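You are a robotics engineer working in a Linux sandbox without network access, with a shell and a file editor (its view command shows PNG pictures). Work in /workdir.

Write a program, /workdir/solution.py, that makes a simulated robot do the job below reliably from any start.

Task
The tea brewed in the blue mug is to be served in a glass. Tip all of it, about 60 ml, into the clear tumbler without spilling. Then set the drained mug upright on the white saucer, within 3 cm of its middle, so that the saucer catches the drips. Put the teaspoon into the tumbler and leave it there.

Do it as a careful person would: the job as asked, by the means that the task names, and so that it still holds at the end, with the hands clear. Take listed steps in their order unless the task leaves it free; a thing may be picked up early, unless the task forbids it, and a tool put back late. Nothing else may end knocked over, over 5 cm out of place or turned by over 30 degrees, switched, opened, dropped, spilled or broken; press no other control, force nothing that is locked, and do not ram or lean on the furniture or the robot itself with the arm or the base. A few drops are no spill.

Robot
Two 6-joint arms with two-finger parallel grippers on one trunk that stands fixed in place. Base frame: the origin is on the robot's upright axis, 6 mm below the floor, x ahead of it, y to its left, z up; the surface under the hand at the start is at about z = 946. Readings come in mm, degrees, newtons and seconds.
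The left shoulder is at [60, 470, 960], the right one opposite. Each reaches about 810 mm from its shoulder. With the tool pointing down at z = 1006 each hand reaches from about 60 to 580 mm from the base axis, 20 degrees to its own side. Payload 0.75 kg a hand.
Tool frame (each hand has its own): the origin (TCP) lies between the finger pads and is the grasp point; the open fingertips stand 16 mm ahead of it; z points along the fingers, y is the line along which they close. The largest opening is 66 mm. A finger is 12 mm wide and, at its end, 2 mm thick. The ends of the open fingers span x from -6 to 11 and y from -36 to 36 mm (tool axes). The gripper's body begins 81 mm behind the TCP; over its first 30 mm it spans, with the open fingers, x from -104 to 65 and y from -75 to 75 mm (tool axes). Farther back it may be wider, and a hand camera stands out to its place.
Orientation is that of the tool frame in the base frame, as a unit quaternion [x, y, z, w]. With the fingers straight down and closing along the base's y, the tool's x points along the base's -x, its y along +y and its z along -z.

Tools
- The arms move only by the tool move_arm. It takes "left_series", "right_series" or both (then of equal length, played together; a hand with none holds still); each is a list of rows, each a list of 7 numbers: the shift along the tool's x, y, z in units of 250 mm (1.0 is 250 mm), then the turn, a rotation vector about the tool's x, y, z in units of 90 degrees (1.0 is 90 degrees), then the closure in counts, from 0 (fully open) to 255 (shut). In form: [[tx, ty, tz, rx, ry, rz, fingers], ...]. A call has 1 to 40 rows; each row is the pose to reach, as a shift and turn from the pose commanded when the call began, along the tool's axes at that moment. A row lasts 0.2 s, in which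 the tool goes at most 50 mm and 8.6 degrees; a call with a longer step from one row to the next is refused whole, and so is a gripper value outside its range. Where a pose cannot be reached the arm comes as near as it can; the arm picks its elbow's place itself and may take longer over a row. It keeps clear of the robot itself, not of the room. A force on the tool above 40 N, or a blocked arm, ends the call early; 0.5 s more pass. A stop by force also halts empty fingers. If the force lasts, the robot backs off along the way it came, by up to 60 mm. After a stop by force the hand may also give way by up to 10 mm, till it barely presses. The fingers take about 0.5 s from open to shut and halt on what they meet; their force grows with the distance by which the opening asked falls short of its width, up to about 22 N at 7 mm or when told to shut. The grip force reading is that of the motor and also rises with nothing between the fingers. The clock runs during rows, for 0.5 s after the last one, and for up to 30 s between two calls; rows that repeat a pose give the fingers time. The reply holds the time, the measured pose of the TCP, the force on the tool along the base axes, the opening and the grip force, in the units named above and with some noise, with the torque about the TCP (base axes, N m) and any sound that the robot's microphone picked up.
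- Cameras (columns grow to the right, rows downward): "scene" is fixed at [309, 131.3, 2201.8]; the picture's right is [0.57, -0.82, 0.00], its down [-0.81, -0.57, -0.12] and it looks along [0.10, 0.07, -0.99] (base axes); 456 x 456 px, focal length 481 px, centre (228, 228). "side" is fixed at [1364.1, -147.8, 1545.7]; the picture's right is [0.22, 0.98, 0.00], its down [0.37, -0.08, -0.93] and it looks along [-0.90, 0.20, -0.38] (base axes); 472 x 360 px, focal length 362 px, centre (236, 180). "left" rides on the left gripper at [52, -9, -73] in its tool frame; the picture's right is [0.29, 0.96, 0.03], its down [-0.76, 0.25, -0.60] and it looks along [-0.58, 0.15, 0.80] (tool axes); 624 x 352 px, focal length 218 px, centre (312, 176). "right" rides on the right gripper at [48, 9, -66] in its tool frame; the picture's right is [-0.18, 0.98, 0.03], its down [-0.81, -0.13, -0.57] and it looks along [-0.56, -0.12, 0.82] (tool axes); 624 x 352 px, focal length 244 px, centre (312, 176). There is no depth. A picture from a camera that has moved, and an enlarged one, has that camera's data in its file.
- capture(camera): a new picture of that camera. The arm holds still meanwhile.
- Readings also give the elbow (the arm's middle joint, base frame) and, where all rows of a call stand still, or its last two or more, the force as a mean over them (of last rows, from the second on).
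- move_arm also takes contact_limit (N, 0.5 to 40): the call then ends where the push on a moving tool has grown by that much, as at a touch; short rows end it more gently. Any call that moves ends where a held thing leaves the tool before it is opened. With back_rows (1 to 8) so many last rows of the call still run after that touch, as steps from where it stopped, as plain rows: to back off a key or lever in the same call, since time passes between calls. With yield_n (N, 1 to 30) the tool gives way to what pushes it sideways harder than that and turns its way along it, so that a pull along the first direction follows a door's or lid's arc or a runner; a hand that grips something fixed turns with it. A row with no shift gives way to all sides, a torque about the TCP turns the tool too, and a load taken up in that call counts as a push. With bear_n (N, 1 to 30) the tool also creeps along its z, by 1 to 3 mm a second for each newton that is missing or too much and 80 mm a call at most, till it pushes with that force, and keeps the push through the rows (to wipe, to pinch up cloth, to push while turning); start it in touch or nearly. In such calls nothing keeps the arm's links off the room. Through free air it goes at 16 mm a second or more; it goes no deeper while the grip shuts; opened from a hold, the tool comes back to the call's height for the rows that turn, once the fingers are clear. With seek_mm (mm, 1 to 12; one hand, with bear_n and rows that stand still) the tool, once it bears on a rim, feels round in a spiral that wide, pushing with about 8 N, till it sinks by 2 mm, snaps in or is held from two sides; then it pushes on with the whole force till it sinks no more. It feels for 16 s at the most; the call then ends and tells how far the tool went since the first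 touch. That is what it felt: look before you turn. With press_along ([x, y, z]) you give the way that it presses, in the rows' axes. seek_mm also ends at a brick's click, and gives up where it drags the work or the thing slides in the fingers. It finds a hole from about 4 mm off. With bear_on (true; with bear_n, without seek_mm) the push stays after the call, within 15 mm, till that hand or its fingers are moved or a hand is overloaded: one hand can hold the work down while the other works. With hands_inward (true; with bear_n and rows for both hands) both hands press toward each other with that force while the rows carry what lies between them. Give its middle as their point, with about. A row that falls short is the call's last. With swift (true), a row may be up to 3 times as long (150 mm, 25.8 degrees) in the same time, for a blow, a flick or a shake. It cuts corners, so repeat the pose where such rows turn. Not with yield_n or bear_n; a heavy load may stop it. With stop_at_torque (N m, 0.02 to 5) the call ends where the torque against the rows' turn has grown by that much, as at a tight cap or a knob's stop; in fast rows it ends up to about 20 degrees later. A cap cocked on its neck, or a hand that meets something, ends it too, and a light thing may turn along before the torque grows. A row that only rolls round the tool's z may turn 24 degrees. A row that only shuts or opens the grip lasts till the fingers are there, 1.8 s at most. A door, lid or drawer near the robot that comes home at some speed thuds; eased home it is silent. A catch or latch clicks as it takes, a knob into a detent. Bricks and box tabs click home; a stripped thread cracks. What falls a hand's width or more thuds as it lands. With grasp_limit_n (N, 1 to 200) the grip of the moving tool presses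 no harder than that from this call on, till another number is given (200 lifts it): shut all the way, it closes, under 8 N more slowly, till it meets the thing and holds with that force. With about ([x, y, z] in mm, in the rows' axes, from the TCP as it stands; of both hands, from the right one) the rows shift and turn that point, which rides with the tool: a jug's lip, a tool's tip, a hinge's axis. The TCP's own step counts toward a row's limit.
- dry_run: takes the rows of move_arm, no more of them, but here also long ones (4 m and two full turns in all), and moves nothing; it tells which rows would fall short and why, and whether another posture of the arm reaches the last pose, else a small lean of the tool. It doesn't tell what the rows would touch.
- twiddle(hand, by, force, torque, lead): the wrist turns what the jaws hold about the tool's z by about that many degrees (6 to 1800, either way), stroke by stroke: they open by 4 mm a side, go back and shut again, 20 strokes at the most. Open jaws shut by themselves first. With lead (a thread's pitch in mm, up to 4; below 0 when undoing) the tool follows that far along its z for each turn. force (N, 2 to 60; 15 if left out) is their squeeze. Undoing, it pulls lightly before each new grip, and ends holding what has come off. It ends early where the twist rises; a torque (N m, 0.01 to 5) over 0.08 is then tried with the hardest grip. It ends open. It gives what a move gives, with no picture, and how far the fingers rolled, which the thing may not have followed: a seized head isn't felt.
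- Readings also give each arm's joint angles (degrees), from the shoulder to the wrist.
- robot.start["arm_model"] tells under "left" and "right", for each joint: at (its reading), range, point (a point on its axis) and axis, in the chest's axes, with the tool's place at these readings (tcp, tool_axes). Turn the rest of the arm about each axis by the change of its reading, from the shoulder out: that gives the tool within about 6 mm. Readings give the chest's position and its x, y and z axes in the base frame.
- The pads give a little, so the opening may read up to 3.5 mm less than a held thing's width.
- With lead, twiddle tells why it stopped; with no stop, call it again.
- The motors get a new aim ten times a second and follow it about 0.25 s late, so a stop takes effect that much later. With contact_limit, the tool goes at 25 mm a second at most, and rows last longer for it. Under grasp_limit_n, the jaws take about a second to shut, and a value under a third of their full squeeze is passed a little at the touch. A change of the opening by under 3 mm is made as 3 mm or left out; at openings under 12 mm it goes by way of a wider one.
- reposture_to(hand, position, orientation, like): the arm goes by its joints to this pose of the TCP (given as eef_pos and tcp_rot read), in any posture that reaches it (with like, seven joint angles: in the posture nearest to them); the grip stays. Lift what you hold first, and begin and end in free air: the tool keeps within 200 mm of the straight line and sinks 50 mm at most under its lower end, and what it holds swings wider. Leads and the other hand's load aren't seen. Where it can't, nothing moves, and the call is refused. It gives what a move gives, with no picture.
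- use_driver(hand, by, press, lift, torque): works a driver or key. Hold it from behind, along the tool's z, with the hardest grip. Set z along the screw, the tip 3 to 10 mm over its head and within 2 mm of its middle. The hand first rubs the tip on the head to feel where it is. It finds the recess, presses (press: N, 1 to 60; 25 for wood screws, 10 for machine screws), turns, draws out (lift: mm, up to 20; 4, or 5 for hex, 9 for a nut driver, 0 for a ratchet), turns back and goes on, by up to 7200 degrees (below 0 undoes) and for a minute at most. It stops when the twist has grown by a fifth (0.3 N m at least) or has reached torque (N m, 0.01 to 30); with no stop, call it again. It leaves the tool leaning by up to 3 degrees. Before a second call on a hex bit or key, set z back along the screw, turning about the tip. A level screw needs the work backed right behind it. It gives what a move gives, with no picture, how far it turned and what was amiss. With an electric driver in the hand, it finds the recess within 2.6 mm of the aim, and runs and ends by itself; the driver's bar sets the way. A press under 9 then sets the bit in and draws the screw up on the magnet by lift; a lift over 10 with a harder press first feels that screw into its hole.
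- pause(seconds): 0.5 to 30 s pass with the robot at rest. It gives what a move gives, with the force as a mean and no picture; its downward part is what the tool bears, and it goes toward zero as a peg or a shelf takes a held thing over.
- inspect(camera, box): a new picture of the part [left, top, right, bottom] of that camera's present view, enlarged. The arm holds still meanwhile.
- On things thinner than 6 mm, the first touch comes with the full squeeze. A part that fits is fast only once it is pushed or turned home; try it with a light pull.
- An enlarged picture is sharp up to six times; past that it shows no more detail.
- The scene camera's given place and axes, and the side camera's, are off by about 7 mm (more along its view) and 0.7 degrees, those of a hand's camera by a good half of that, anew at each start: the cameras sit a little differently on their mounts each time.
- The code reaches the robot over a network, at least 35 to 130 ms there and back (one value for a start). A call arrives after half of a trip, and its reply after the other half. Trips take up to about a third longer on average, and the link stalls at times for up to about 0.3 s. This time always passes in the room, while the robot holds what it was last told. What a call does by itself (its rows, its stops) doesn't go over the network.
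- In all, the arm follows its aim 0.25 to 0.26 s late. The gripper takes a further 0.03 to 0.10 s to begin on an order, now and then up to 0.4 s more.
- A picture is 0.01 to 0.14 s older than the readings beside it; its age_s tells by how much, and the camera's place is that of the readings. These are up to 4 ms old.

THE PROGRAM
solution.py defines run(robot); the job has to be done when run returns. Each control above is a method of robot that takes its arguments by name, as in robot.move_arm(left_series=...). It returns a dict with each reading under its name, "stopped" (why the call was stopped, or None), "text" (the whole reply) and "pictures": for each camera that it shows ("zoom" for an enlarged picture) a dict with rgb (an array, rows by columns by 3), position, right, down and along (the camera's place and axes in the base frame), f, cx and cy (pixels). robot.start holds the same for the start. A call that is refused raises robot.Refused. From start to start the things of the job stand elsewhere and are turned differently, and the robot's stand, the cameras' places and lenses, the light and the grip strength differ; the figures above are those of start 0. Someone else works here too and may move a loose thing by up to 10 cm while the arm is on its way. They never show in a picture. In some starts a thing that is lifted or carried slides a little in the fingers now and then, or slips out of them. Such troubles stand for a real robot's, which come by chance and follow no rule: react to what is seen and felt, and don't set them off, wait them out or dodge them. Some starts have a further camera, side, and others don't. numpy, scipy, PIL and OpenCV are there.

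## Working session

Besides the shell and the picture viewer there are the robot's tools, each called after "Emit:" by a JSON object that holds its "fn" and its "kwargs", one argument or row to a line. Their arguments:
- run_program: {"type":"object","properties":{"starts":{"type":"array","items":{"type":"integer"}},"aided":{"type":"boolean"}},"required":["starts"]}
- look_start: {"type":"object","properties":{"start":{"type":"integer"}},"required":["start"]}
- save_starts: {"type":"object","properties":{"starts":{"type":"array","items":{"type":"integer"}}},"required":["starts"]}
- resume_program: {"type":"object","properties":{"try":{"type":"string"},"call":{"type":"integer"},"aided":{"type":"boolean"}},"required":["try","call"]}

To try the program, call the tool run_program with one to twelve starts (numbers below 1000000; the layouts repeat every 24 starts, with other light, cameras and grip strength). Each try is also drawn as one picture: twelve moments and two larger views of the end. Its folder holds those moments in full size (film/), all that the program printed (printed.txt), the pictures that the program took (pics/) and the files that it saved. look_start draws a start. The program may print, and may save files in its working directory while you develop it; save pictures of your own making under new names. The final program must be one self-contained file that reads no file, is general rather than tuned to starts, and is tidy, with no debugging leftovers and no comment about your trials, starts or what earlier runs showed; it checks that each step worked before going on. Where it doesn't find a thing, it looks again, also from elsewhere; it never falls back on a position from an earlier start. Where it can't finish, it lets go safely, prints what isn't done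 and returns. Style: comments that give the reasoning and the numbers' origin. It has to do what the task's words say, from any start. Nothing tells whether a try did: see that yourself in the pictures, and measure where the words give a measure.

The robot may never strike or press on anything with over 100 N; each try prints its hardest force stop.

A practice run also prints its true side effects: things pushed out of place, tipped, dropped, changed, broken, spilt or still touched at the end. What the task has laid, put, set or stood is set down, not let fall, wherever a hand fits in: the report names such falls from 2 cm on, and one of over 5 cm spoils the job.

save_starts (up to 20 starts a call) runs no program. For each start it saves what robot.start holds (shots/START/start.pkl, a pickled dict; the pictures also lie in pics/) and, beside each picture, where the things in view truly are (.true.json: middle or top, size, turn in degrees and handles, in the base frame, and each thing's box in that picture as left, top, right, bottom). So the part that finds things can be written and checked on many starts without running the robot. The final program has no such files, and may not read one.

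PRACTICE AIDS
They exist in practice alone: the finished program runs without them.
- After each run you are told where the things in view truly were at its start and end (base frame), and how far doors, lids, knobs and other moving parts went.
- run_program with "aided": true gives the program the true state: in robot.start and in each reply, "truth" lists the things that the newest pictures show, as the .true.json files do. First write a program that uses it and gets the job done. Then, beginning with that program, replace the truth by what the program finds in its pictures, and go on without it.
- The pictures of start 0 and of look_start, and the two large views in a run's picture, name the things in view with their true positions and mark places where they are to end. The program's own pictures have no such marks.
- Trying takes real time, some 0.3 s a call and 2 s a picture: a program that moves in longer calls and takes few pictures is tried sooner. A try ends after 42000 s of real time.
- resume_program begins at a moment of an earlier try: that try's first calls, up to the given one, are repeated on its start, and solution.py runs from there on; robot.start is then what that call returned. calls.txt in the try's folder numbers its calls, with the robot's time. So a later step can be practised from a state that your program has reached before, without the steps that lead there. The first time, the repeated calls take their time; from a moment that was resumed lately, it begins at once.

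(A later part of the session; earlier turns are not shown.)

```bash
cd /workdir && cat build.sh && ./build.sh && wc solution.py && awk 'length>120{print FILENAME": "FNR}' solution.py && grep -n -i -E "truth|pickle|debug|trial|start [0-9]|run [0-9]|open\(|imwrite|\.save" solution.py; python3 -m pyflakes solution.py 2>&1 | head
```

```text
#!/bin/sh
cd /workdir; cat src/p[1-9]_*.py > solution.py
[ "$1" = dev ] && cat devhook.py >> solution.py
python3 -c "import ast;ast.parse(open('/workdir/solution.py').read())"; wc -l solution.py
1807 solution.py
 1807 12163 94052 solution.py
python3.13: No module named pyflakes
```

```bash
cd /workdir && sed -n 1,520p solution.py
```

```text
"""Serve the tea: tip the blue mug into the tumbler, stand it on the saucer, put the spoon in the glass.

The overhead camera defines the world: each thing is found there by fitting its outline.
The arms' readings are several degrees off, so each arm keeps an estimate of its own errors,
which every look at a known thing improves. The mug is wider than the jaws and is taken as a
person would take it, with one finger through the handle. Moves are planned on a model of the
arm; where no single grip does a step, the thing is first set down in a better place.

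Lengths are in mm and angles in degrees. A pose is a 4 x 4 matrix in the base frame.
"""
import itertools
from collections import namedtuple
from operator import itemgetter

import cv2
import numpy as np
from scipy.spatial.transform import Rotation

# ---------------------------------------------------------------- the things
# Measured on enlarged pictures. Each thing's frame has its origin on the table under its axis;
# x points to the mug's handle and to the spoon's bowl.
MUG_R, MUG_FOOT_R, MUG_H = 40.0, 37.6, 95.0
# Middle line of the handle as (distance from the axis, height), and its half thickness and width.
HANDLE = np.array([(41, 75), (46, 80), (54, 82), (63.3, 77), (70, 67.6), (72.5, 57.6), (70, 44.8),
                   (62.3, 32), (53.3, 22), (42.2, 16.3)], float)
HANDLE_HALF = (4.1, 6.9)
GLASS_R, GLASS_H, GLASS_FLOOR = 39.8, 92.0, 6.0
SAUCER_R, SAUCER_H, SAUCER_FLOOR = 74.9, 19.0, 6.0
# The spoon from the handle's end to the bowl's tip: (x, half width, height of its edge).
SPOON = np.array([(-70, 0.5, 2.5), (-69, 2.7, 2.4), (-66, 4.3, 2), (-55, 4.4, 1), (-40, 4.1, 3.1),
                  (-20, 3.3, 7.3), (0, 2.4, 11.3), (16, 2.2, 12.9), (23, 3.1, 12.3), (26, 7, 11.3),
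                  (31, 10.9, 10.8), (38, 13.1, 10.3), (46, 13.8, 9.8), (54, 12.5, 9.8), (61, 9.9, 9.7),
                  (66.5, 6.4, 9.6), (69.2, 2.9, 9.3), (70, 0.5, 9.3)], float)
SPOON_HALF = 70.0

# ---------------------------------------------------------------- the gripper
OPENING = 66.0                      # widest opening, from the robot's data
TIP = np.array([2.8, 0.0, 16.0])    # middle between the fingertips in the tool frame, likewise

# The world's heights are counted so that the table lies here, near its height in the base frame.
# How high the overhead camera and each arm really stand above it is measured in every run.
TABLE = 940.0

UP = np.array([0.0, 0.0, 1.0])


class Trouble(Exception):
    """A step did not work; the text says what was seen or felt."""


# ---------------------------------------------------------------- geometry
def unit(v):
    return v / np.maximum(np.linalg.norm(v, axis=-1, keepdims=True), 1e-9)


def wrap(angle):
    return (angle + 180.0) % 360.0 - 180.0


def heading(angle):
    """Level unit vector(s) at that angle from x."""
    a = np.radians(angle)
    return np.stack([np.cos(a), np.sin(a), np.zeros_like(a)], -1)


def bearing(v):
    return np.degrees(np.arctan2(v[..., 1], v[..., 0]))


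def shift(x=0.0, y=0.0, z=0.0):
    pose = np.eye(4)
    pose[:3, 3] = x, y, z
    return pose


def turn(axis, angle):
    """Pose(s) turned about axis 'x', 'y' or 'z'."""
    a = np.radians(angle)
    i, j = {'x': (1, 2), 'y': (2, 0), 'z': (0, 1)}[axis]
    pose = np.zeros(np.shape(a) + (4, 4)) + np.eye(4)
    pose[..., i, i] = pose[..., j, j] = np.cos(a)
    pose[..., j, i] = np.sin(a)
    pose[..., i, j] = -np.sin(a)
    return pose


def standing(place, yaw=0.0):
    return shift(*place) @ turn('z', yaw)


def upright(pose):
    return standing(pose[:3, 3], bearing(pose[:3, 0] - np.cross(UP, pose[:3, 1])))


def placed(pose, at):
    """The pose, turned as it is, at the place of another."""
    return shift(*(at[:3, 3] - pose[:3, 3])) @ pose


def apply(pose, points):
    return points @ np.swapaxes(pose[..., :3, :3], -1, -2) + pose[..., None, :3, 3]


def nudged(pose, twist):
    """The pose shifted by twist[:3] and turned about its own origin by twist[3:] (base axes)."""
    out = pose.copy()
    out[:3, 3] += twist[:3]
    out[:3, :3] = Rotation.from_rotvec(twist[3:], degrees=True).as_matrix() @ pose[:3, :3]
    return out


def twist_between(a, b):
    """The twist for which nudged(a, twist) is b."""
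    spin = Rotation.from_matrix(b[:3, :3] @ a[:3, :3].T).as_rotvec(degrees=True)
    return np.concatenate([b[:3, 3] - a[:3, 3], spin])


def tilt_of(pose):
    return np.degrees(np.arccos(np.clip(pose[..., 2, 2], -1, 1)))


def apart(a, b):
    """Level distance between two poses."""
    return float(np.linalg.norm(a[:2, 3] - b[:2, 3]))


def sampled(poses, step, swing):
    """Straight moves through the poses, cut into steps of at most `step` mm and `swing` degrees."""
    out = [poses[0][None]]
    for a, b in zip(poses, poses[1:]):
        twist = twist_between(a, b)
        n = int(max(np.linalg.norm(twist[:3]) / step, np.linalg.norm(twist[3:]) / swing)) + 1
        parts = np.arange(1, n + 1)[:, None] / n * twist
        leg = np.tile(a, (n, 1, 1))
        leg[:, :3, 3] += parts[:, :3]
        leg[:, :3, :3] = Rotation.from_rotvec(parts[:, 3:], degrees=True).as_matrix() @ a[:3, :3]
        out.append(leg)
    return np.concatenate(out)


def resampled(line, n):
    """n points evenly spread along a polyline."""
    run = np.concatenate([[0], np.cumsum(np.linalg.norm(np.diff(line, axis=0), axis=1))])
    return np.stack([np.interp(np.linspace(0, run[-1], n), run, c) for c in line.T], 1)


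inv = np.linalg.inv
first = itemgetter(0)


# ---------------------------------------------------------------- outlines
# An outline function takes the camera's place in the thing's frame. It returns points on the
# edges seen from there, and for each the direction across the edge (square to the line of
# sight) in which the thing's shade (see View.shade) falls.
def across(points, tangents, eye, outward):
    normals = unit(np.cross(tangents, points - eye))
    return normals * np.where(np.sum(normals * outward, 1) < 0, -1, 1)[:, None]


def ring(radius, height, eye, n=60):
    out = heading(np.arange(n) * 360.0 / n)
    points = radius * out + height * UP
    return points, across(points, np.cross(UP, out), eye, out)


def joined(parts):
    return tuple(np.concatenate(column) for column in zip(*parts))


def handle_line(n):
    return np.insert(resampled(HANDLE, n), 1, 0.0, axis=1)


def mug_outline(eye):
    parts = []
    # The rim is rounded by 2 mm and the foot by 3 mm; each bounds the mug on its own side only.
    for radius, height, fillet, side in ((MUG_R, MUG_H - 2, 2.0, 1), (MUG_FOOT_R, 3.0, 3.0, -1)):
        points, normals = ring(radius - fillet, height, eye)
        seen = side * normals[:, 2] > 0
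        parts.append(((points + fillet * normals)[seen], normals[seen]))
    if unit(eye - MUG_H * UP)[2] > 0.3:
        # From above, the blue glaze ends against the white inside.
        points, normals = ring(MUG_R - 1.8, MUG_H, eye)
        parts.append((points, -normals))
    away = np.hypot(eye[0], eye[1])
    flare = MUG_FOOT_R + (MUG_R - MUG_FOOT_R) * eye[2] / MUG_H     # the wall's cone at the eye's height
    if away > flare + 1:
        along = np.linspace(0.1, 0.95, int(3 + 22 * away / np.linalg.norm(eye - MUG_H / 2 * UP)))[:, None]
        for side in (-1, 1):
            out = heading(bearing(eye) + side * np.degrees(np.arccos(flare / away)))
            wall = (MUG_R - MUG_FOOT_R) * out + MUG_H * UP
            points = MUG_FOOT_R * out + along * wall
            parts.append((points, across(points, wall, eye, out)))
    points, normals = joined(parts)

    # Where handle and body overlap in the picture, blue meets blue and there is no edge.
    line = handle_line(30)
    gaps = np.linalg.norm(np.cross(unit(points - eye)[:, None], line - eye), axis=2)
    free = gaps.min(1) > HANDLE_HALF[1] + 2
    parts = [(points[free], normals[free])]
    tangents = unit(np.gradient(line, axis=0))
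    wide = np.array([0.0, 1.0, 0.0])
    thick = np.cross(tangents, wide)
    for side in (-1, 1):
        normals = side * unit(np.cross(tangents, line - eye))
        a, b = HANDLE_HALF[0] * np.sum(normals * thick, 1), HANDLE_HALF[1] * normals[:, 1]
        bulge = HANDLE_HALF[0] * a[:, None] * thick + HANDLE_HALF[1] * b[:, None] * wide
        points = line + bulge / np.hypot(a, b)[:, None]
        sight = unit(points - eye)
        probe = points[:, None] + np.arange(-120, 120, 4.0)[:, None] * sight[:, None]
        on_body = ((np.hypot(probe[..., 0], probe[..., 1]) < MUG_R + 2)
                   & (np.abs(probe[..., 2] - MUG_H / 2) < MUG_H / 2 + 2)).any(1)
        beside = unit(points + 2 * normals - eye)
        on_handle = np.linalg.norm(np.cross(beside[:, None], line - eye), axis=2).min(1) < 5.5
        parts.append((points[~on_body & ~on_handle], normals[~on_body & ~on_handle]))
    return joined(parts)


def glass_outline(eye):
    """Clear glass shows only its rim, as a dark ring 2.4 mm wide."""
    points, normals = ring(GLASS_R - 2.4, GLASS_H - 1, eye)
    return joined([ring(GLASS_R, GLASS_H - 1, eye), (points, -normals)])


def saucer_outline(eye):
    return ring(SAUCER_R, SAUCER_H, eye, 120)


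def spoon_outline(eye):
    parts = []
    for side in (-1, 1):
        points = resampled(SPOON * (1, side, 1), 55)
        # Seen from the side, the bowl's belly bulges out under its near edge. Its sections are
        # half ellipses, 0.7 times as deep as their half width.
        toward = (eye - points * (1, 0, 1)) * (1, side, 1)
        down = np.maximum(np.arctan2(0.7 * toward[:, 1], toward[:, 2]), 0)
        half = np.abs(points[:, 1])
        points += np.c_[0 * half, side * half * (np.cos(down) - 1), -0.7 * half * np.sin(down)]
        tangents = np.gradient(points, axis=0)
        parts.append((points, across(points, tangents, eye, side * np.cross(eye - points, tangents))))
    return joined(parts)


def finger_corners(side, opening, length):
    """Corners of one finger's end and of its section `length` mm behind it, in the tool frame.

    A finger is a wedge, 9.7 x 1.3 mm at its end. Per mm from there it widens by 0.26 mm to each
    side, its back rises by 0.3 mm and its inner face recedes by 0.05 mm, as the hand cameras show.
    """
    corners = []
    for s in (0.0, length):
        half, inner, outer = 4.85 + 0.26 * s, opening / 2 + 0.05 * s, opening / 2 + 1.3 + 0.3 * s
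        corners += [(TIP[0] + x, side * y, TIP[2] - s)
                    for x, y in ((half, inner), (half, outer), (-half, outer), (-half, inner))]
    return np.array(corners)


def fingers_outline(opening):
    """Outline function for the fingers' last 38 mm, where their edges are straight."""
    edges = [(i, i + 4, 20) for i in range(4)] + [(0, 3, 6), (1, 2, 6)]

    def outline(eye):
        parts = []
        for side in (-1, 1):
            corners = finger_corners(side, opening, 38.0)
            for i, j, n in edges:
                normal = unit(np.cross(corners[j] - corners[i], corners[i] - eye))
                rest = (corners - corners[i]) @ normal
                if rest.max() < 0.05 or rest.min() > -0.05:
                    points = corners[i] + np.linspace(0.08, 0.92, n)[:, None] * (corners[j] - corners[i])
                    parts.append((points, np.tile(-np.sign(rest.sum()) * normal, (n, 1))))
        return joined(parts)
    return outline


# For each thing: its outline, the shade in which it stands out, and the least step of that
# shade that counts as an edge (white china on a pale table gives very little).
LOOKS = {'saucer': (saucer_outline, 'pale', 0.025), 'glass': (glass_outline, 'dark', 0.10),
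         'mug': (mug_outline, 'blue', 0.10), 'spoon': (spoon_outline, 'detail', 0.2)}


def mug_patches(eye):
    """What shows blue of the mug, as convex sets of points to be painted in turn, each with its value."""
    line = handle_line(12)
    bar = np.array([(x, y, z) for x, z in ((3, 3), (3, -3), (-3, 3), (-3, -3)) for y in (-6, 6)])
    patches = [(np.vstack([a + bar, b + bar]), 1) for a, b in zip(line, line[1:])]
    out = heading(np.arange(0, 360, 10.0))
    patches.append((np.vstack([MUG_FOOT_R * out + UP, MUG_R * out + (MUG_H - 1) * UP]), 1))
    return patches + [((MUG_R - 1.8) * out + MUG_H * UP, 0)] * bool(eye[2] > MUG_H)


def finger_patches(opening):
    """Likewise for the dark fingers. The hand behind them is dark too, so it takes a margin of
    10 mm that has to be light to tell where they end."""
    pair = [finger_corners(side, opening, 50.0) for side in (-1, 1)]
    cube = np.array(list(itertools.product((-10, 10), repeat=3)))[:, None]
    root = np.vstack([finger_corners(side, opening, s)[4:] for side in (-1, 1) for s in (55.0, 65.0)])
    patches = [(np.vstack(np.vstack(pair) + cube), -1), (np.vstack(pair), 0), (pair[0], 1), (pair[1], 1),
               (np.vstack(root + cube), 0)]
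    return lambda eye: patches


def counted_from(frame, look):
    """The same look with another frame of the thing as its origin."""
    outline, kind, step = look
    back = inv(frame)

    def moved(eye):
        points, normals = outline(apply(frame, eye[None])[0])
        return apply(back, points), normals @ back[:3, :3].T
    return moved, kind, step


def disc(size):
    return cv2.getStructuringElement(cv2.MORPH_ELLIPSE, (size, size))


def values_at(image, pixels):
    at = np.round(np.clip(pixels, 0, np.array(image.shape[1::-1]) - 1)).astype(int)
    return image[at[..., 1], at[..., 0]]


class Fit:
    """A fitted pose, its information matrix (for twists as in nudged), the share of the outline
    that lies in free view, and the share of that part on which an edge was found."""

    def __init__(self, pose, information, in_view, support):
        self.pose, self.information, self.in_view, self.support = pose, information, in_view, support


class View:
    """A picture with its camera; `hidden` marks the pixels that the robot itself covers."""

    def __init__(self, rgb, pose, f, centre):
        self.rgb, self.pose, self.f, self.centre = np.asarray(rgb), pose, f, np.asarray(centre, float)
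        self.hidden = np.zeros(self.rgb.shape[:2], np.uint8)

    @classmethod
    def of(cls, picture):
        pose = shift(*picture['position'])
        axes = np.stack([picture[k] for k in ('right', 'down', 'along')], 1)
        pose[:3, :3] = Rotation.from_matrix(axes).as_matrix()
        # The given centre counts from the picture's corner, array indices from a pixel's middle.
        return cls(picture['rgb'], pose, picture['f'], (picture['cx'] - 0.5, picture['cy'] - 0.5))

    def local(self, points):
        return (points - self.pose[:3, 3]) @ self.pose[:3, :3]

    def project(self, points):
        p = self.local(points)
        return self.centre + self.f * p[..., :2] / np.maximum(p[..., 2:], 1.0)

    def ray(self, pixel):
        return self.pose[:3, :3] @ np.append((pixel - self.centre) / self.f, 1.0)

    def at_height(self, pixel, z):
        ray = self.ray(pixel)
        return self.pose[:3, 3] + ray * (z - self.pose[2, 3]) / ray[2]

    def from_above(self, low, high, z, grain):
        """The same rays as a camera looking straight down would see them, `grain` mm a pixel at
        height z. In it a level shape looks the same wherever it lies."""
        eye = self.pose[:3, 3]
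        x, y = np.meshgrid(np.arange(low[0], high[0], grain), np.arange(high[1], low[1], -grain))
        pixels = self.project(np.stack([x, y, np.full_like(x, z)], -1)).astype(np.float32)
        rgb = cv2.remap(self.rgb, pixels, None, cv2.INTER_LINEAR, borderMode=cv2.BORDER_REPLICATE)
        view = View(rgb, shift(*eye) @ turn('x', 180), (eye[2] - z) / grain,
                    ((eye[0] - low[0]) / grain, (high[1] - eye[1]) / grain))
        view.hidden = cv2.remap(self.hidden, pixels, None, cv2.INTER_NEAREST, borderValue=1)
        return view

    def shade(self, kind):
        """Logarithms make steps independent of brightness and colour cast; 12 tames the grain."""
        logs = np.log(self.rgb.astype(np.float32) + 12)
        r, g, b = np.moveaxis(logs, 2, 0)
        if kind == 'detail':
            # Polished steel may be lighter or darker than the table, but it is full of sharp detail,
            # which table and shadows lack. Closing fills the smooth spots between.
            sharp = cv2.morphologyEx(cv2.GaussianBlur(logs, (0, 0), 0.7), cv2.MORPH_GRADIENT, disc(3)).mean(2)
            grain = np.median(sharp[self.hidden == 0]) if not self.hidden.all() else 0.0
            sharp = np.clip((sharp - grain) / (0.12 + 2 * grain), 0, 1) ** 1.5 * (self.hidden == 0)
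            return cv2.erode(cv2.dilate(sharp, disc(17)), disc(19))
        if kind == 'blue':
            # Cut off at the table's level, so that the brown tea makes no edge of its own.
            return np.maximum(b - (r + g) / 2, -0.3)
        return {'dark': -(r + g) / 2, 'pale': b, 'brown': r - b}[kind]

    def excess(self, kind):
        """The shade counted from the table's, which fills most of an overhead picture."""
        shade, free = self.shade(kind), self.hidden == 0
        return shade - (np.percentile(shade[free], 40) if free.any() else 0.0)

    def shows(self, pixels, border=3):
        inside = (pixels >= border) & (pixels < np.array(self.hidden.shape[::-1]) - border)
        return inside.all(-1) & (values_at(self.hidden, pixels) == 0)

    def trace(self, outline, pose):
        """The outline at that pose: points in space, their pixels, and normals in the picture."""
        points, normals = outline((inv(pose) @ self.pose)[:3, 3])
        points, normals = apply(pose, points), normals @ pose[:3, :3].T
        pixels = self.project(points)
        return points, pixels, unit(self.project(points + 0.1 * normals) - pixels)

    def slopes(self, kind, step, blur):
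        """Direction in which the shade falls at each pixel: of length 1 at edges, near 0 elsewhere.
        Soft changes, such as a lamp's glare, are taken out first."""
        shade = self.shade(kind)
        shade = cv2.GaussianBlur(shade, (0, 0), blur) - cv2.GaussianBlur(shade, (0, 0), 4 * blur)
        dv, du = np.gradient(shade)
        weight = (self.hidden == 0) / np.sqrt(du ** 2 + dv ** 2 + (0.4 * step / blur) ** 2)
        return np.dstack([-du * weight, -dv * weight]).astype(np.float32)

    def search(self, look, poses, reach, blur, count=1):
        """Slide the outline at each pose over the picture, by up to `reach` pixels each way.
        Returns the best places as (agreement from -1 to 1, pose), best first."""
        outline, kind, step = look
        stride = max(1, int(blur))
        reach = np.broadcast_to(np.asarray(reach, int) // stride * stride, 2)
        size = np.array(self.hidden.shape[::-1])
        field = np.pad(self.slopes(kind, step, blur), [(2 * reach[1],) * 2, (2 * reach[0],) * 2, (0, 0)])
        du, dv = np.ascontiguousarray(np.moveaxis(field, 2, 0))
        best = which = None
        for k, pose in enumerate(poses):
            _, pixels, normals = self.trace(outline, pose)
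            score = np.zeros(2 * reach[::-1] // stride + 1, np.float32)
            for (u, v), (a, b) in zip(np.round(pixels).astype(int) + reach, normals.astype(np.float32)):
                if 0 <= u < size[0] + 2 * reach[0] and 0 <= v < size[1] + 2 * reach[1]:
                    window = np.s_[v:v + 2 * reach[1] + 1:stride, u:u + 2 * reach[0] + 1:stride]
                    score += a * du[window] + b * dv[window]
            score /= len(pixels)
            if best is None:
                best, which = score, np.zeros(score.shape, int)
            which[score > best] = k
            best = np.maximum(best, score)
        found = []
        for _ in range(count):
            v, u = np.unravel_index(np.argmax(best), best.shape)
            pose = poses[which[v, u]]
            depth = self.local(self.trace(outline, pose)[0])[:, 2].mean()
            move = self.pose[:3, :2] @ (np.array([u, v]) * stride - reach) * depth / self.f
            found.append((float(best[v, u]), shift(*move) @ pose))
            cv2.circle(best, (int(u), int(v)), int(40 * self.f / depth / stride), -1.0, -1)
        return found

    def cover(self, likeness, patches, poses, reach, believed):
        """Slide a filled shape at each pose over the picture, by up to `reach` mm each way. likeness
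        runs from -1 to 1 for each pixel. Returns the best place as (agreement from -1 to 1, pose)."""
        scale = self.f / self.local(believed[:3, 3])[2]
        field = cv2.resize((likeness * (self.hidden == 0)).astype(np.float32), None, fx=1 / scale, fy=1 / scale,
                           interpolation=cv2.INTER_AREA)
        padded, (rows, columns) = np.pad(field, reach), field.shape
        found = []
        for pose in poses:
            shape = np.zeros_like(field)
            for points, value in patches((inv(pose) @ self.pose)[:3, 3]):
                corners = 16 * ((self.project(apply(pose, points)) + 0.5) / scale - 0.5)
                cv2.fillConvexPoly(shape, cv2.convexHull(corners.astype(np.int32)), value, shift=4)
            _, score, _, (u, v) = cv2.minMaxLoc(cv2.matchTemplate(padded, shape, cv2.TM_CCORR))
            # Less than 200 square mm in view prove little.
            area = np.abs(shape[padded[v:v + rows, u:u + columns] != 0]).sum() + 200
            # Where the picture leaves a turn open, the believed one wins: 10 degrees cost 50 square mm.
            found.append((score - 0.5 * np.sum(twist_between(believed, pose)[3:] ** 2), score / area,
                          shift(*self.pose[:3, :2] @ (u - reach, v - reach)) @ pose))
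        return max(found, key=first)[1:]

    def edges(self, shade, step, pixels, normals, reach):
        """Offset along each normal to the best edge within `reach` pixels, and whether there is one."""
        t = np.arange(-reach - 1.5, reach + 1.6, 0.5)
        at = (pixels[:, None] + t[:, None] * normals[:, None]).astype(np.float32)
        values = cv2.remap(shade, at, None, cv2.INTER_LINEAR, borderMode=cv2.BORDER_REPLICATE)
        fall, t = values[:, :-4] - values[:, 4:], t[2:-2]
        peak = (fall[:, 1:-1] >= fall[:, :-2]) & (fall[:, 1:-1] >= fall[:, 2:])
        # Of two like edges the nearer wins.
        k = 1 + np.argmax(peak * fall[:, 1:-1] * (1 - 0.5 * (t[1:-1] / reach) ** 2), 1)
        rows = np.arange(len(k))
        a, b, c = fall[rows, k - 1], fall[rows, k], fall[rows, k + 1]
        offset = t[k] + np.clip(0.25 * (c - a) / np.maximum(2 * b - a - c, 1e-6), -0.25, 0.25)
        return offset, peak[rows, k - 1] & (b > 0.6 * step)

    def fit(self, look, guess, sigma, slack=4.0):
        """Draw the outline onto the picture's edges, from a guess within `slack` mm of them.
        sigma holds how far each part of the twist may plausibly be from the guess."""
        outline, kind, step = look
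        shade = cv2.GaussianBlur(self.shade(kind), (0, 0), 0.9)
        prior = np.diag(np.asarray(sigma, float) ** -2)
        pose, information = guess, np.zeros((6, 6))
        for share in (1, 1, 0.8, 0.65, 0.5, 0.4, 0.3, 0.25, 0.2):
            points, pixels, normals = self.trace(outline, pose)
            free = self.shows(pixels)
            if free.sum() < 12:
                return Fit(guess, np.zeros((6, 6)), 0.0, 0.0)
            points, pixels, normals = points[free], pixels[free], normals[free]
            scale = self.f / self.local(points)[:, 2].mean()
            reach = max(2.5, share * slack * scale)
            offset, found = self.edges(shade, step, pixels, normals, reach)
            pull = np.stack([np.sum((self.project(points + 0.1 * e) - pixels) * normals, 1) / 0.1
                             for e in np.eye(3)], 1)
            jacobian = np.hstack([pull, np.radians(np.cross(points - pose[:3, 3], pull))])
            # Neighbouring points err together, so a whole outline counts as about 20 measurements,
            # each as good as the model (0.3 mm) and the pixel grid allow.
            noise = np.hypot(0.3 * scale, 0.3)
            move = np.zeros(6)
            for _ in range(3):
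                miss = (offset - jacobian @ move) / max(1.5 * noise, 0.3 * reach)
                weight = found / (1 + miss ** 2) ** 2 * 20 / len(free) / noise ** 2
                information = jacobian.T @ (weight[:, None] * jacobian)
                move = np.linalg.solve(information + prior,
                                       jacobian.T @ (weight * offset) - prior @ twist_between(guess, pose))
            pose = nudged(pose, move)
        close = found & (np.abs(offset - jacobian @ move) < 3 * noise)
        return Fit(pose, information, free.mean(), close.mean())


# ---------------------------------------------------------------- the arms
# Link lengths, and the angle by which the upper arm is cranked, from the robot's arm model.
UPPER_ARM, FOREARM, HAND, CRANK = 305.9, 300.0, 200.0, 11.23
FIRM = 200.0                    # as a limit of the squeeze, this lifts it
MOVING = [0, 1, 3, 4, 5, 6]     # the readings list seven joints, of which the third is fixed
```

```bash
cd /workdir && sed -n 520,1000p solution.py
```

```text
def forward(q):
    """Poses of elbow, wrist and tool, counted from the shoulder."""
    elbow = turn('z', q[0]) @ turn('y', q[1] + CRANK) @ shift(z=UPPER_ARM)
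    wrist = elbow @ turn('y', q[2] - CRANK) @ shift(z=FOREARM)
    return elbow, wrist, wrist @ turn('z', q[3]) @ turn('y', q[4]) @ turn('z', q[5]) @ shift(z=HAND)


def inverse(tool, branch):
    """Joint angles for tool pose(s) counted from the shoulder, with the elbow up and the wrist bent
    to the side that branch (1 or -1) names. Out of reach, the elbow comes out straight."""
    wrist = tool[..., :3, 3] - HAND * tool[..., :3, 2]
    cosine = (np.sum(wrist ** 2, -1) - UPPER_ARM ** 2 - FOREARM ** 2) / (2 * UPPER_ARM * FOREARM)
    bend = np.arccos(np.clip(cosine, -1, 1))
    lean = (np.arctan2(np.hypot(wrist[..., 0], wrist[..., 1]), wrist[..., 2])
            - np.arctan2(FOREARM * np.sin(bend), UPPER_ARM + FOREARM * np.cos(bend)))
    m = turn('y', -np.degrees(lean + bend)) @ turn('z', -bearing(wrist)) @ tool
    q = np.stack([np.radians(bearing(wrist)), lean, bend,
                  np.arctan2(branch * m[..., 1, 2], branch * m[..., 0, 2]),
                  branch * np.arccos(np.clip(m[..., 2, 2], -1, 1)),
                  np.arctan2(branch * m[..., 2, 1], -branch * m[..., 2, 0])], -1)
    return np.degrees(q) + (0, -CRANK, CRANK, 0, 0, 0)


def leeway(q):
    """Degrees left till the elbow is nearly straight, the wrist so straight that its two rolling
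    joints whirl, or one of these at its end."""
    return np.min([q[..., 2] - 26, np.abs(q[..., 4]) - 4, 174 - np.abs(q[..., 3]), 174 - np.abs(q[..., 5])], 0)


def sag(q, load):
    """Degrees by which shoulder and elbow give way: each link's weight times its lever, with the
    factors taken from the readings. load is the share of the mug's weight that hangs on the hand."""
    lean, pitch, roll, bend = np.radians([q[..., 1] + CRANK, q[..., 1] + q[..., 2], q[..., 3], q[..., 4]])
    elbow = UPPER_ARM * np.sin(lean)
    wrist = elbow + FOREARM * np.sin(pitch)
    tool = wrist + HAND * (np.cos(bend) * np.sin(pitch) + np.sin(bend) * np.cos(roll) * np.cos(pitch))
    return np.array([1.42 * elbow + 1.63 * wrist + (0.85 + 1.25 * load) * tool,
                     (0.9 + 1.1 * load) * (tool - elbow)]) / 1000


def hand_balls(opening):
    """Balls (x, y, z, radius) in the tool frame that cover fingers, rails, camera, motor and bracket."""
    balls = [(TIP[0] + a * x, side * (opening / 2 + y), TIP[2] - s, r) for a in (-1, 1) for side in (-1, 1)
             for s, x, y, r in ((6, 3, 1, 3), (17, 5, 4, 5), (30, 7, 7, 7), (45, 10, 12, 9), (64, 15, 15, 12))]
    balls += [(x, y, -90, 17) for x in (-8, 8) for y in (-62, -40, -15, 15, 40, 62)]
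    balls += [(55, y, -81, 16) for y in (-14, 0, 14)]
    balls += [(0, 0, z, 36) for z in (-125, -160, -200)]
    return np.array(balls + [(-45, 0, -125, 24), (-78, 0, -115, 32), (-78, 0, -140, 32)], float)


class Arm:
    """One arm, moved in world poses.

    Two errors stand between a command and the tool. The soft joints stop short of their aim; that
    shows in the readings and is made up for in `follow`. And the tool is not where the readings
    put it; that is estimated from pictures (`learn`). The estimate, `error`, holds an offset on each
    joint, a shift of the whole arm against the overhead camera's world, and the twist by which a
    held thing has slid in the fingers.
    """

    # Waist, shoulder and elbow stay this many degrees behind their aim, whichever way they move.
    FRICTION = np.array([0.15, 1.15, 0.55])

    def __init__(self, robot, side):
        self.robot, self.side = robot, side
        model = robot.start['arm_model'][side]
        self.shoulder = np.add(robot.start['chest position'], model['point'][1])
        # The left arm counts its three rolling joints the other way round.
        self.signs = np.where([1, 0, 0, 1, 0, 1], np.sign(model['axis'][0][2]), 1)
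        self.error = np.zeros(15)
        # The robot's data give 2 to 6 degrees at the hand, and some 15 mm for the overhead camera.
        self.doubt = np.diag(np.array([0.8, 0.8, 0.8, 2.5, 2.5, 2.5, 12, 12, 8] + [1] * 6) ** 2)
        self.opening, self.squeeze = OPENING, FIRM
        self.load, self.cargo = 0.0, np.zeros((0, 4))   # cargo: balls that cover the held thing
        self.strength = 2.73            # the sag at which the shoulder's motor can no longer raise the arm
        self.sense = np.zeros(3)        # the way in which each big joint moved last
        self.droop = np.zeros(3)        # what the sag formula misses in each big joint
        self.trim = np.zeros(3)         # where the wrist's play puts the TCP
        self.q = np.array(model['at'])[MOVING] * self.signs
        self.read(robot.start)
        self.command = self.reading
        self.rest = self.pose
        self.way_back = None            # the stations up to free air; None while the arm is at rest
        self.mount = self.find_mount(robot.start['pictures'][side])

    def read(self, reply):
        self.reading = shift(*reply[self.side + '_eef_pos'])
        self.reading[:3, :3] = Rotation.from_quat(reply[self.side + '_tcp_rot']).as_matrix()
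        self.branch = 1 if reply[self.side + '_joint angles'][5] >= 0 else -1
        q = inverse(shift(*-self.shoulder) @ self.reading, self.branch)
        # The errors change with the posture, so the doubt grows with each joint's travel.
        travel = np.abs(wrap(q - self.q))
        self.doubt[:6, :6] += np.diag(travel * np.repeat([0.004, 0.012], 3))
        self.doubt[6:9, 6:9] += np.eye(3) * min(travel.sum() / 10, 1)
        self.q = q
        self.width = reply[self.side + '_grip_width']

    def links(self, error):
        return shift(*(self.shoulder + error[6:9])) @ np.array(forward(self.q + error[:6]))

    @property
    def pose(self):
        """Where the tool is believed to be."""
        return self.links(self.error)[2]

    def bear(self, load):
        """Under the mug's weight the wrist gives by some degrees more than its readings show."""
        self.doubt[:6, :6] += abs(load - self.load) * np.diag([0, 0.3, 0.3, 2, 1.5, 4]) ** 2
        self.load, self.droop = load, np.zeros(3)

    def slip(self, error):
        return nudged(np.eye(4), error[9:])

    def allow_slip(self, sigma, anew=False):
        """Widen the doubt in how the held thing sits."""
        if anew:
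            self.error[9:], self.doubt[9:], self.doubt[:, 9:] = 0.0, 0.0, 0.0
        self.doubt[9:, 9:] += np.diag(np.square(sigma))

    def joints(self, poses, branch):
        """The joint readings that put the tool at these world poses."""
        return inverse(shift(*-(self.shoulder + self.error[6:9])) @ poses, branch) - self.error[:6]

    def pose_at(self, q):
        return shift(*(self.shoulder + self.error[6:9])) @ forward(q + self.error[:6])[2]

    def balls(self, fingers):
        """Balls that cover the arm as it stands, with or without the fingers and what they hold."""
        elbow, wrist, tool = self.links(self.error)
        hand = hand_balls(self.width)
        hand = np.vstack([hand, self.cargo]) if fingers else hand[hand[:, 3] > 12]
        limbs = resampled(np.array([self.shoulder, elbow[:3, 3], wrist[:3, 3]]), 24)
        return np.vstack([np.c_[apply(tool, hand[:, :3]), hand[:, 3]], np.c_[limbs, np.full(24, 38.0)]])

    # ------------------------------------------------------------ seeing
    def find_mount(self, picture):
        """The camera sits some 4 mm off its stated place; the open fingers in its picture tell where."""
        view = View.of(picture)
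        view.pose = inv(self.reading) @ view.pose
        look = (fingers_outline(self.width), 'dark', 0.15)
        guess = view.search(look, [shift(*(d * view.pose[:3, 2])) for d in range(-15, 16, 3)], 40, 2)[0][1]
        fit = view.fit(look, guess, [5, 5, 5, 0.01, 0.01, 0.01], 3)
        return inv(fit.pose) @ view.pose if fit.support > 0.5 else view.pose

    def view(self):
        view = View.of(self.robot.capture(camera=self.side)['pictures'][self.side])
        view.pose = self.mount
        for side in (-1, 1):
            # Behind the wedge a finger bulges, most of all toward the camera.
            wedge = finger_corners(side, self.width, 46)
            root = [(x, side * (self.width / 2 + y), z) for x, z in ((29, -48), (29, -60), (-22, -60))
                    for y in (4, 25)]
            for part in (wedge, np.vstack([wedge[4:], root])):
                cv2.fillConvexPoly(view.hidden, cv2.convexHull(view.project(part).astype(np.int32)), 1)
        view.hidden = cv2.dilate(view.hidden, np.ones((9, 9), np.uint8))
        view.pose = self.pose @ self.mount
        return view

    def scatter(self):
        """How far the TCP may be from where it is believed to be (one sigma, the worst way)."""
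        slope = np.stack([self.links(self.error + e)[2, :3, 3] - self.pose[:3, 3] for e in np.eye(15)], 1)
        return float(np.sqrt(np.linalg.eigvalsh(slope @ self.doubt @ slope.T)[-1]))

    def learn(self, expect, fit, view, sigma):
        """Kalman update of the arm's errors. expect(error) is the pose that the fit should have given.
        sigma is the doubt in it that has nothing to do with the arm; its distance from the camera
        comes from its size in the picture and is good to 1 % only."""
        now = expect(self.error)
        slope = np.stack([twist_between(now, expect(self.error + 0.01 * e)) / 0.01 for e in np.eye(15)], 1)
        depth = np.append(0.01 * (fit.pose - view.pose)[:3, 3], np.zeros(3))
        noise = np.diag(np.square(sigma)) + np.outer(depth, depth)
        weight = fit.information @ inv(np.eye(6) + noise @ fit.information)
        miss = twist_between(now, fit.pose)
        if miss @ weight @ inv(np.eye(6) + slope @ self.doubt @ slope.T @ weight) @ miss > 4 ** 2:
            # Four sigmas off: something has shifted, and the new picture counts for more than the old ones.
            self.doubt[6:9, 6:9] += 0.5 * np.outer(miss[:3], miss[:3]) * (self.cargo.size == 0)
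            self.doubt[9:, 9:] *= 4
        self.doubt = inv(inv(self.doubt) + slope.T @ weight @ slope)
        self.error = self.error + self.doubt @ slope.T @ weight @ miss

    # ------------------------------------------------------------ moving
    def aim(self, q):
        """The command that brings the readings to q. The wrist sags too, by under a degree."""
        ahead = self.sense * self.FRICTION - np.append(0, sag(q, self.load)) - self.droop
        aimed = forward(q + np.append(ahead, np.zeros(3)))[2]
        lift = (0.65 + 0.3 * self.load) * np.cross(aimed[:3, 2], UP)
        return nudged(aimed @ shift(z=-HAND), np.append(self.shoulder, lift)) @ shift(z=HAND)

    def send(self, commands):
        """Returns why the robot stopped, or None."""
        closure = int(round(255 * (1 - self.opening / OPENING)))
        rows = [(twist_between(np.eye(4), inv(self.command) @ c) / np.repeat([250, 90], 3)).tolist() + [closure]
                for c in commands]
        reply = self.robot.move_arm(grasp_limit_n=self.squeeze, **{self.side + '_series': rows})
        self.read(reply)
        self.command = commands[-1]
        # A row out of reach ends the call too, which only the text tells.
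        stopped = 'fell short of its aim' if 'out of reach' in reply['text'] else reply['stopped']
        if stopped:
            # Rows now count from a pose that the reply doesn't give. Naming one sets that right.
            self.sense, self.command = np.zeros(3), self.reading
            self.reposture(self.q)
        return stopped

    def reposture(self, q):
        """Go by the joints. Returns whether the arm got there."""
        target = self.aim(q)
        try:
            reply = self.robot.reposture_to(
                hand=self.side, position=target[:3, 3].tolist(), like=np.insert(q * self.signs, 2, 0.0).tolist(),
                orientation=Rotation.from_matrix(target[:3, :3]).as_quat().tolist())
        except self.robot.Refused:
            return False
        self.read(reply)
        self.command = self.reading if reply['stopped'] else target
        return not reply['stopped']

    def follow(self, path, touching=False):
        """Play tool poses, one a row. Returns why the robot stopped, or None."""
        commands, last = [self.command], self.q
        postures = self.joints(shift(*-self.trim) @ path, self.branch)
        if (leeway(postures).min() < min(leeway(last) - 1.5, 0)
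                or np.abs(np.diff(np.vstack([last, postures]), axis=0)).max() > 90):
            return 'cannot go that way'
        for q in postures:
            # A joint counts as moving the other way once it has gone 0.25 degrees back.
            self.sense = np.clip(self.sense + (q - last)[:3] / 0.125, -1, 1)
            # The less strength the shoulder has to spare, the fewer degrees it can rise in a row.
            rise = max(2.4 * (self.strength + 0.15 - sag(q, self.load)[0]), 0.5)
            for between in np.linspace(q - wrap(q - last), q, int(max(last[1] - q[1], 0) / rise) + 2)[1:]:
                commands += list(sampled([commands[-1], self.aim(between)], 45, 8)[1:])
            last = q
        # A call takes 40 rows, and its turn has to stay short of half a revolution.
        commands = commands[1:]
        while commands:
            swings = [np.linalg.norm(twist_between(self.command, c)[3:]) for c in commands[:40]]
            n = next((k for k, swing in enumerate(swings) if swing > 160), len(swings))
            stopped = self.send(commands[:n])
            if stopped:
                return stopped
            commands = commands[n:]
        if not touching:
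            self.droop += 0.5 * np.clip((self.q - last)[:3], -0.8, 0.8) * (np.abs(self.sense) == 1)
            play = HAND * (self.reading[:3, 2] - forward(np.append(self.q[:3], last[3:]))[2][:3, 2])
            self.trim += 0.7 * (np.clip(play, -5, 5) - self.trim)
        return None

    def go(self, poses, speed=100.0, spin=25.0, touching=False):
        """Move straight through the poses at that many mm and degrees a second."""
        ahead = list(poses)
        # Friction alone can read as 40 N when the arm is stretched, so a first stop is followed by
        # a slower try. A real obstacle stops that one too.
        for pace in (1.0, 0.4):
            path = sampled([self.pose] + ahead, 0.2 * speed * pace, 0.2 * spin * pace)[1:]
            stopped = self.follow(path, touching)
            if not stopped:
                return
            if 'force' not in stopped:
                break
            here = self.pose
            ahead = list(path[np.argmin([np.linalg.norm(twist_between(here, p) * np.repeat([1, 3], 3))
                                         for p in path]):])
        raise Trouble(f'the {self.side} arm {stopped}')

    def settle(self, pose, within, speed=50.0):
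        """Go to a pose in free air, and again while the readings are more than `within` mm off."""
        for _ in range(3):
            self.go([pose], speed)
            if np.linalg.norm(twist_between(self.pose, pose)[:3]) < within:
                return

    def touch_down(self, start):
        """Lower the tool from a pose till it, or what it holds, rests on something. The force
        reading drowns in friction, but the soft joints then stay behind, at about 0.5 N a mm."""
        for depth in range(4, 57, 4):
            self.go([shift(z=-depth) @ start], 12.0, touching=True)
            if self.pose[2, 3] - start[2, 3] + depth > 5.0:
                # Stay there without pressing on.
                self.sense = np.zeros(3)
                self.send([self.aim(self.q)])
                return
        raise Trouble(f'the {self.side} hand met nothing on its way down')

    def wait(self, seconds):
        self.read(self.robot.pause(seconds=seconds))

    def set_opening(self, opening):
        self.opening = opening
        # A stop halts the fingers as well.
        if self.send([self.command] * 3):
            self.send([self.command] * 3)

    def swing_to(self, pose, branch):
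        """Go by the joints, high above the table: only so can the wrist change to its other side."""
        q = self.joints(pose, branch)
        for share in (0.3, 0.5, 0.7, 1.0):
            self.sense = np.sign(q - self.q)[:3]
            self.droop, self.trim = np.zeros(3), np.zeros(3)
            if self.reposture(q):
                break
            # The robot may find a way from nearer by, so go part of it with the wrist on its present side.
            nearer = self.q + share * (q - self.q)
            nearer[4] = self.branch * max(self.branch * nearer[4], 11)
            steps = np.linspace(self.q, nearer, int(np.abs(nearer - self.q).max() / 4) + 2)[1:]
            self.go([self.pose_at(step) for step in steps], 200.0, 35.0)
        if self.branch != branch:
            raise Trouble(f'the {self.side} wrist did not turn over')

    def retire(self):
        """Back out, slowly at first, and go to rest."""
        if self.way_back is None:
            return
        way, self.way_back = self.way_back, []
        if way:
            self.go(way[:1], 40.0)
            self.go(way)
            self.set_opening(OPENING)
        self.swing_to(self.rest, 1)
        self.way_back = None


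# ---------------------------------------------------------------- the table, seen from above
class Table:
    """Where the things stand, as the overhead camera shows them."""

    # The part of the table that is searched: a little more than both arms reach.
    LOW, HIGH, GRAIN = (150.0, -1100.0), (950.0, 1100.0), 2.5
    # The share of an outline that has to lie on edges. Other round things can give a plain rim 0.5.
    SUPPORT = {'mug': 0.45, 'spoon': 0.5, 'glass': 0.6, 'saucer': 0.6}

    def __init__(self, robot, arms):
        self.robot, self.arms = robot, arms
        self.rise = 0.0         # correction of the camera's height
        self.places, self.fits = {}, {}
        self.bare, self.others = None, []
        self.whole = self.prepared(robot.start['pictures']['scene'])

    def prepared(self, picture, fingers_of=None):
        """The picture with the arms marked as hidden, but for the fingers of one of them."""
        view = View.of(picture)
        view.pose[2, 3] += self.rise
        for arm in self.arms:
            balls = arm.balls(fingers=arm is not fingers_of)
            radii = (balls[:, 3] + 3) * view.f / view.local(balls[:, :3])[:, 2]
            for (u, v), radius in zip(view.project(balls[:, :3]), radii):
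                cv2.circle(view.hidden, (int(u), int(v)), int(radius), 1, -1)
        return view

    def capture(self, camera):
        return self.prepared(self.robot.capture(camera=camera)['pictures'][camera])

    def zoom(self, point, half, fingers_of=None):
        """A new, enlarged picture of `half` mm around a point."""
        size = np.array(self.whole.hidden.shape[::-1])
        side = int(min(2 * half * self.whole.f / self.whole.local(point)[2], size.min()))
        left, top = np.clip(self.whole.project(point) - side / 2, 0, size - side).astype(int).tolist()
        reply = self.robot.inspect(camera='scene', box=[left, top, left + side, top + side])
        return self.prepared(reply['pictures']['zoom'], fingers_of)

    def candidates(self, name, view, count=3):
        """The likeliest places of a thing in a picture of the table, best first."""
        height = {'mug': 60.0, 'glass': GLASS_H, 'saucer': SAUCER_H, 'spoon': 8.0}[name]
        view = view.from_above(self.LOW, self.HIGH, TABLE + height, self.GRAIN)
        if name in ('glass', 'saucer'):
            outline, kind, step = LOOKS[name]

            def bold(eye):
                # The glass's rim is about a pixel wide here, and blur spreads its edges.
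                points, normals = outline(eye)
                return points + (0.7 * self.GRAIN if name == 'glass' else 0.0) * normals, normals

            middle = standing(np.append(np.add(self.LOW, self.HIGH) / 2, TABLE))
            reach = np.array(view.hidden.shape[::-1]) // 2
            return [pose for _, pose in view.search((bold, kind, step / 2), [middle], reach, 1.0, count)]
        score, yaws = self.blue_patches(view) if name == 'mug' else self.spoon_shapes(view)
        found = []
        for _ in range(count):
            u, v = cv2.minMaxLoc(score)[3]
            found.append(standing(view.at_height(np.array([u, v]), TABLE + height) - height * UP, yaws[v, u]))
            cv2.circle(score, (u, v), int(90 / self.GRAIN), -9.0, -1)
        return found

    def blue_patches(self, view):
        """Nothing else on the table is as blue as the mug: 0.3 above the table in the blue shade."""
        shade, light, free = view.shade('blue'), -view.shade('dark'), view.hidden == 0
        table = np.median(shade[free & (light > np.median(light[free]))])
        blue = np.clip(shade - table - 0.3, 0, 0.5) ** 2 * free
        return cv2.GaussianBlur(blue, (0, 0), 35 / self.GRAIN), np.zeros(shade.shape)

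    def spoon_shapes(self, view):
        """A spoon differs from the table along its handle and in its bowl, and has bare table all
        round it, which a seam or an edge has not. Returns the best agreement and its yaw, per pixel."""
        behind = np.log(cv2.medianBlur(view.rgb, 31)[..., 1].astype(np.float32) + 12)
        differs = np.abs(np.log(view.rgb[..., 1].astype(np.float32) + 12) - behind)
        differs = np.clip(differs / 0.15 - 0.3, 0, 1) * (view.hidden == 0)
        u, v = np.meshgrid(*[np.arange(-38, 39) * self.GRAIN] * 2)
        scores = []
        for c, s, _ in heading(np.arange(0, 360, 4.0)):
            x, y = c * u - s * v, np.abs(s * u + c * v)
            gap = np.hypot(np.maximum(np.abs(x) - SPOON_HALF, 0), np.maximum(y - np.interp(x, *SPOON.T[:2]), 0))
            band = (gap > 6) & (gap < 20)
            parts = (((gap == 0) & (x < 23), 1), ((gap == 0) & (x >= 23), 1),
                     (band, -2), (band & (y < 6), -1))
            kernel = sum(weight * part / part.sum() for part, weight in parts)
            scores.append(cv2.filter2D(differs, -1, kernel.astype(np.float32)))
        return np.max(scores, 0), 4.0 * np.argmax(scores, 0)

    def examine(self, name, guess, reach, yaws=(0,)):
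        """Look closely for a thing at the height of a guess and within `reach` mm of it."""
        look = LOOKS[name]
        middle = self.whole.trace(look[0], guess)[0].mean(0)
        view = self.zoom(middle, 85 + reach)
        scale = view.f / view.local(middle)[2]
        start = view.search(look, [guess @ turn('z', yaw) for yaw in yaws], reach * scale, 2.0)[0][1]
        start[:3, 3] = view.at_height(view.project(start[:3, 3]), guess[2, 3])
        # A free height takes up a size that is a few percent off, and tells the camera's own height.
        fit = view.fit(look, start, [10, 10, 25, 0.01, 0.01, 10 if name in ('mug', 'spoon') else 0.01])
        seen = view.trace(look[0], fit.pose)[0].mean(0)
        fit.above = fit.pose[2, 3] - guess[2, 3]
        fit.pose[:3, 3] += view.at_height(view.project(seen), seen[2] - fit.above) - seen
        fit.view = view
        return fit

    @staticmethod
    def toward_handle(view, mug):
        """The mug's pose, turned so that its handle covers the blue that shows beside its body."""
        blue = view.shade('blue')
        blue = np.clip(blue - np.median(blue) - 0.15, -0.1, 0.3) * (view.hidden == 0)
        rims = [(MUG_R + 3) * heading(np.arange(0, 360, 10.0)) + z * UP for z in (0, MUG_H)]
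        cv2.fillConvexPoly(blue, cv2.convexHull(view.project(apply(mug, np.vstack(rims))).astype(np.int32)), 0)
        poses = mug @ turn('z', np.arange(360.0))
        covered = values_at(cv2.GaussianBlur(blue, (0, 0), 4), view.project(apply(poses, handle_line(30))))
        return poses[np.argmax(covered.sum(1))]

    def find(self, name, views):
        """Search the pictures for a thing and note its place. Returns whether it was found."""
        yaws = (-4, -2, 0, 2, 4, 176, 178, 180, 182, 184) if name == 'spoon' else (0,)
        guesses = (guess for view in views for guess in self.candidates(name, view))
        # A rim with something in it is easily missed from afar, so it is also looked for where it was last seen.
        last_seen = [self.places[name]] if name in ('glass', 'saucer') and name in self.places else []
        for guess in itertools.chain(guesses, last_seen):
            fit = self.examine(name, guess, 80 if name == 'mug' else 30, yaws)
            if name == 'mug':
                on_saucer = 'saucer' in self.places and apart(fit.pose, self.places['saucer']) < SAUCER_R
                guess = shift(z=SAUCER_FLOOR * on_saucer) @ self.toward_handle(fit.view, fit.pose)
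                fit = self.examine(name, guess, 8, range(-5, 6))
            if fit.in_view >= 0.6 and fit.support >= self.SUPPORT[name] and abs(fit.above) < 70:
                self.places[name], self.fits[name] = fit.pose, fit
                return True
        return False

    def confirm(self, name):
        """Make sure that nobody has moved a thing, as far as the arms leave it in view."""
        place = self.places[name]
        fit = self.examine(name, place, 4)
        if fit.in_view > 0.4 and (fit.support < 0.35 or apart(fit.pose, place) > 7):
            raise Trouble(f'the {name} is no longer where it was')

    def level(self):
        """The rims' sizes in the picture tell how high the camera is above the table."""
        rise = -np.median([fit.above for name, fit in self.fits.items() if name != 'spoon'] or [0.0])
        for name, fit in self.fits.items():
            seen = fit.view.trace(LOOKS[name][0], fit.pose)[0].mean(0)
            sight = seen - self.whole.pose[:3, 3]
            self.places[name] = shift(*(-rise * sight[:2] / sight[2])) @ fit.pose
        self.rise += rise
        self.whole.pose[2, 3] += rise

    def chart(self):
        """Note where the table is bare, and what else stands on it. Bare table has no edges and is
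        about as bright as beside the things, which floor and robot are not."""
        view = self.whole.from_above(self.LOW, self.HIGH, TABLE, self.GRAIN)
        shade = cv2.GaussianBlur(np.log(view.rgb.astype(np.float32) + 12), (0, 0), 1.0)
        edges = np.abs(shade - cv2.GaussianBlur(shade, (0, 0), 2.5)).max(2) > 0.06
        around = view.project(apply(np.array(list(self.places.values())), 100 * heading(np.arange(0, 360, 10.0))))
        dim = shade[..., 1] < np.median(values_at(shade[..., 1], around)) - 0.4
        taken = (edges | dim | (view.hidden > 0)).astype(np.uint8)
        taken[[0, -1]] = taken[:, [0, -1]] = 1
        self.bare = view, cv2.distanceTransform(1 - taken, cv2.DIST_L2, 3) * self.GRAIN
        # Heights don't show from above. Roundish things of a cup's size are taken to be tall.
```

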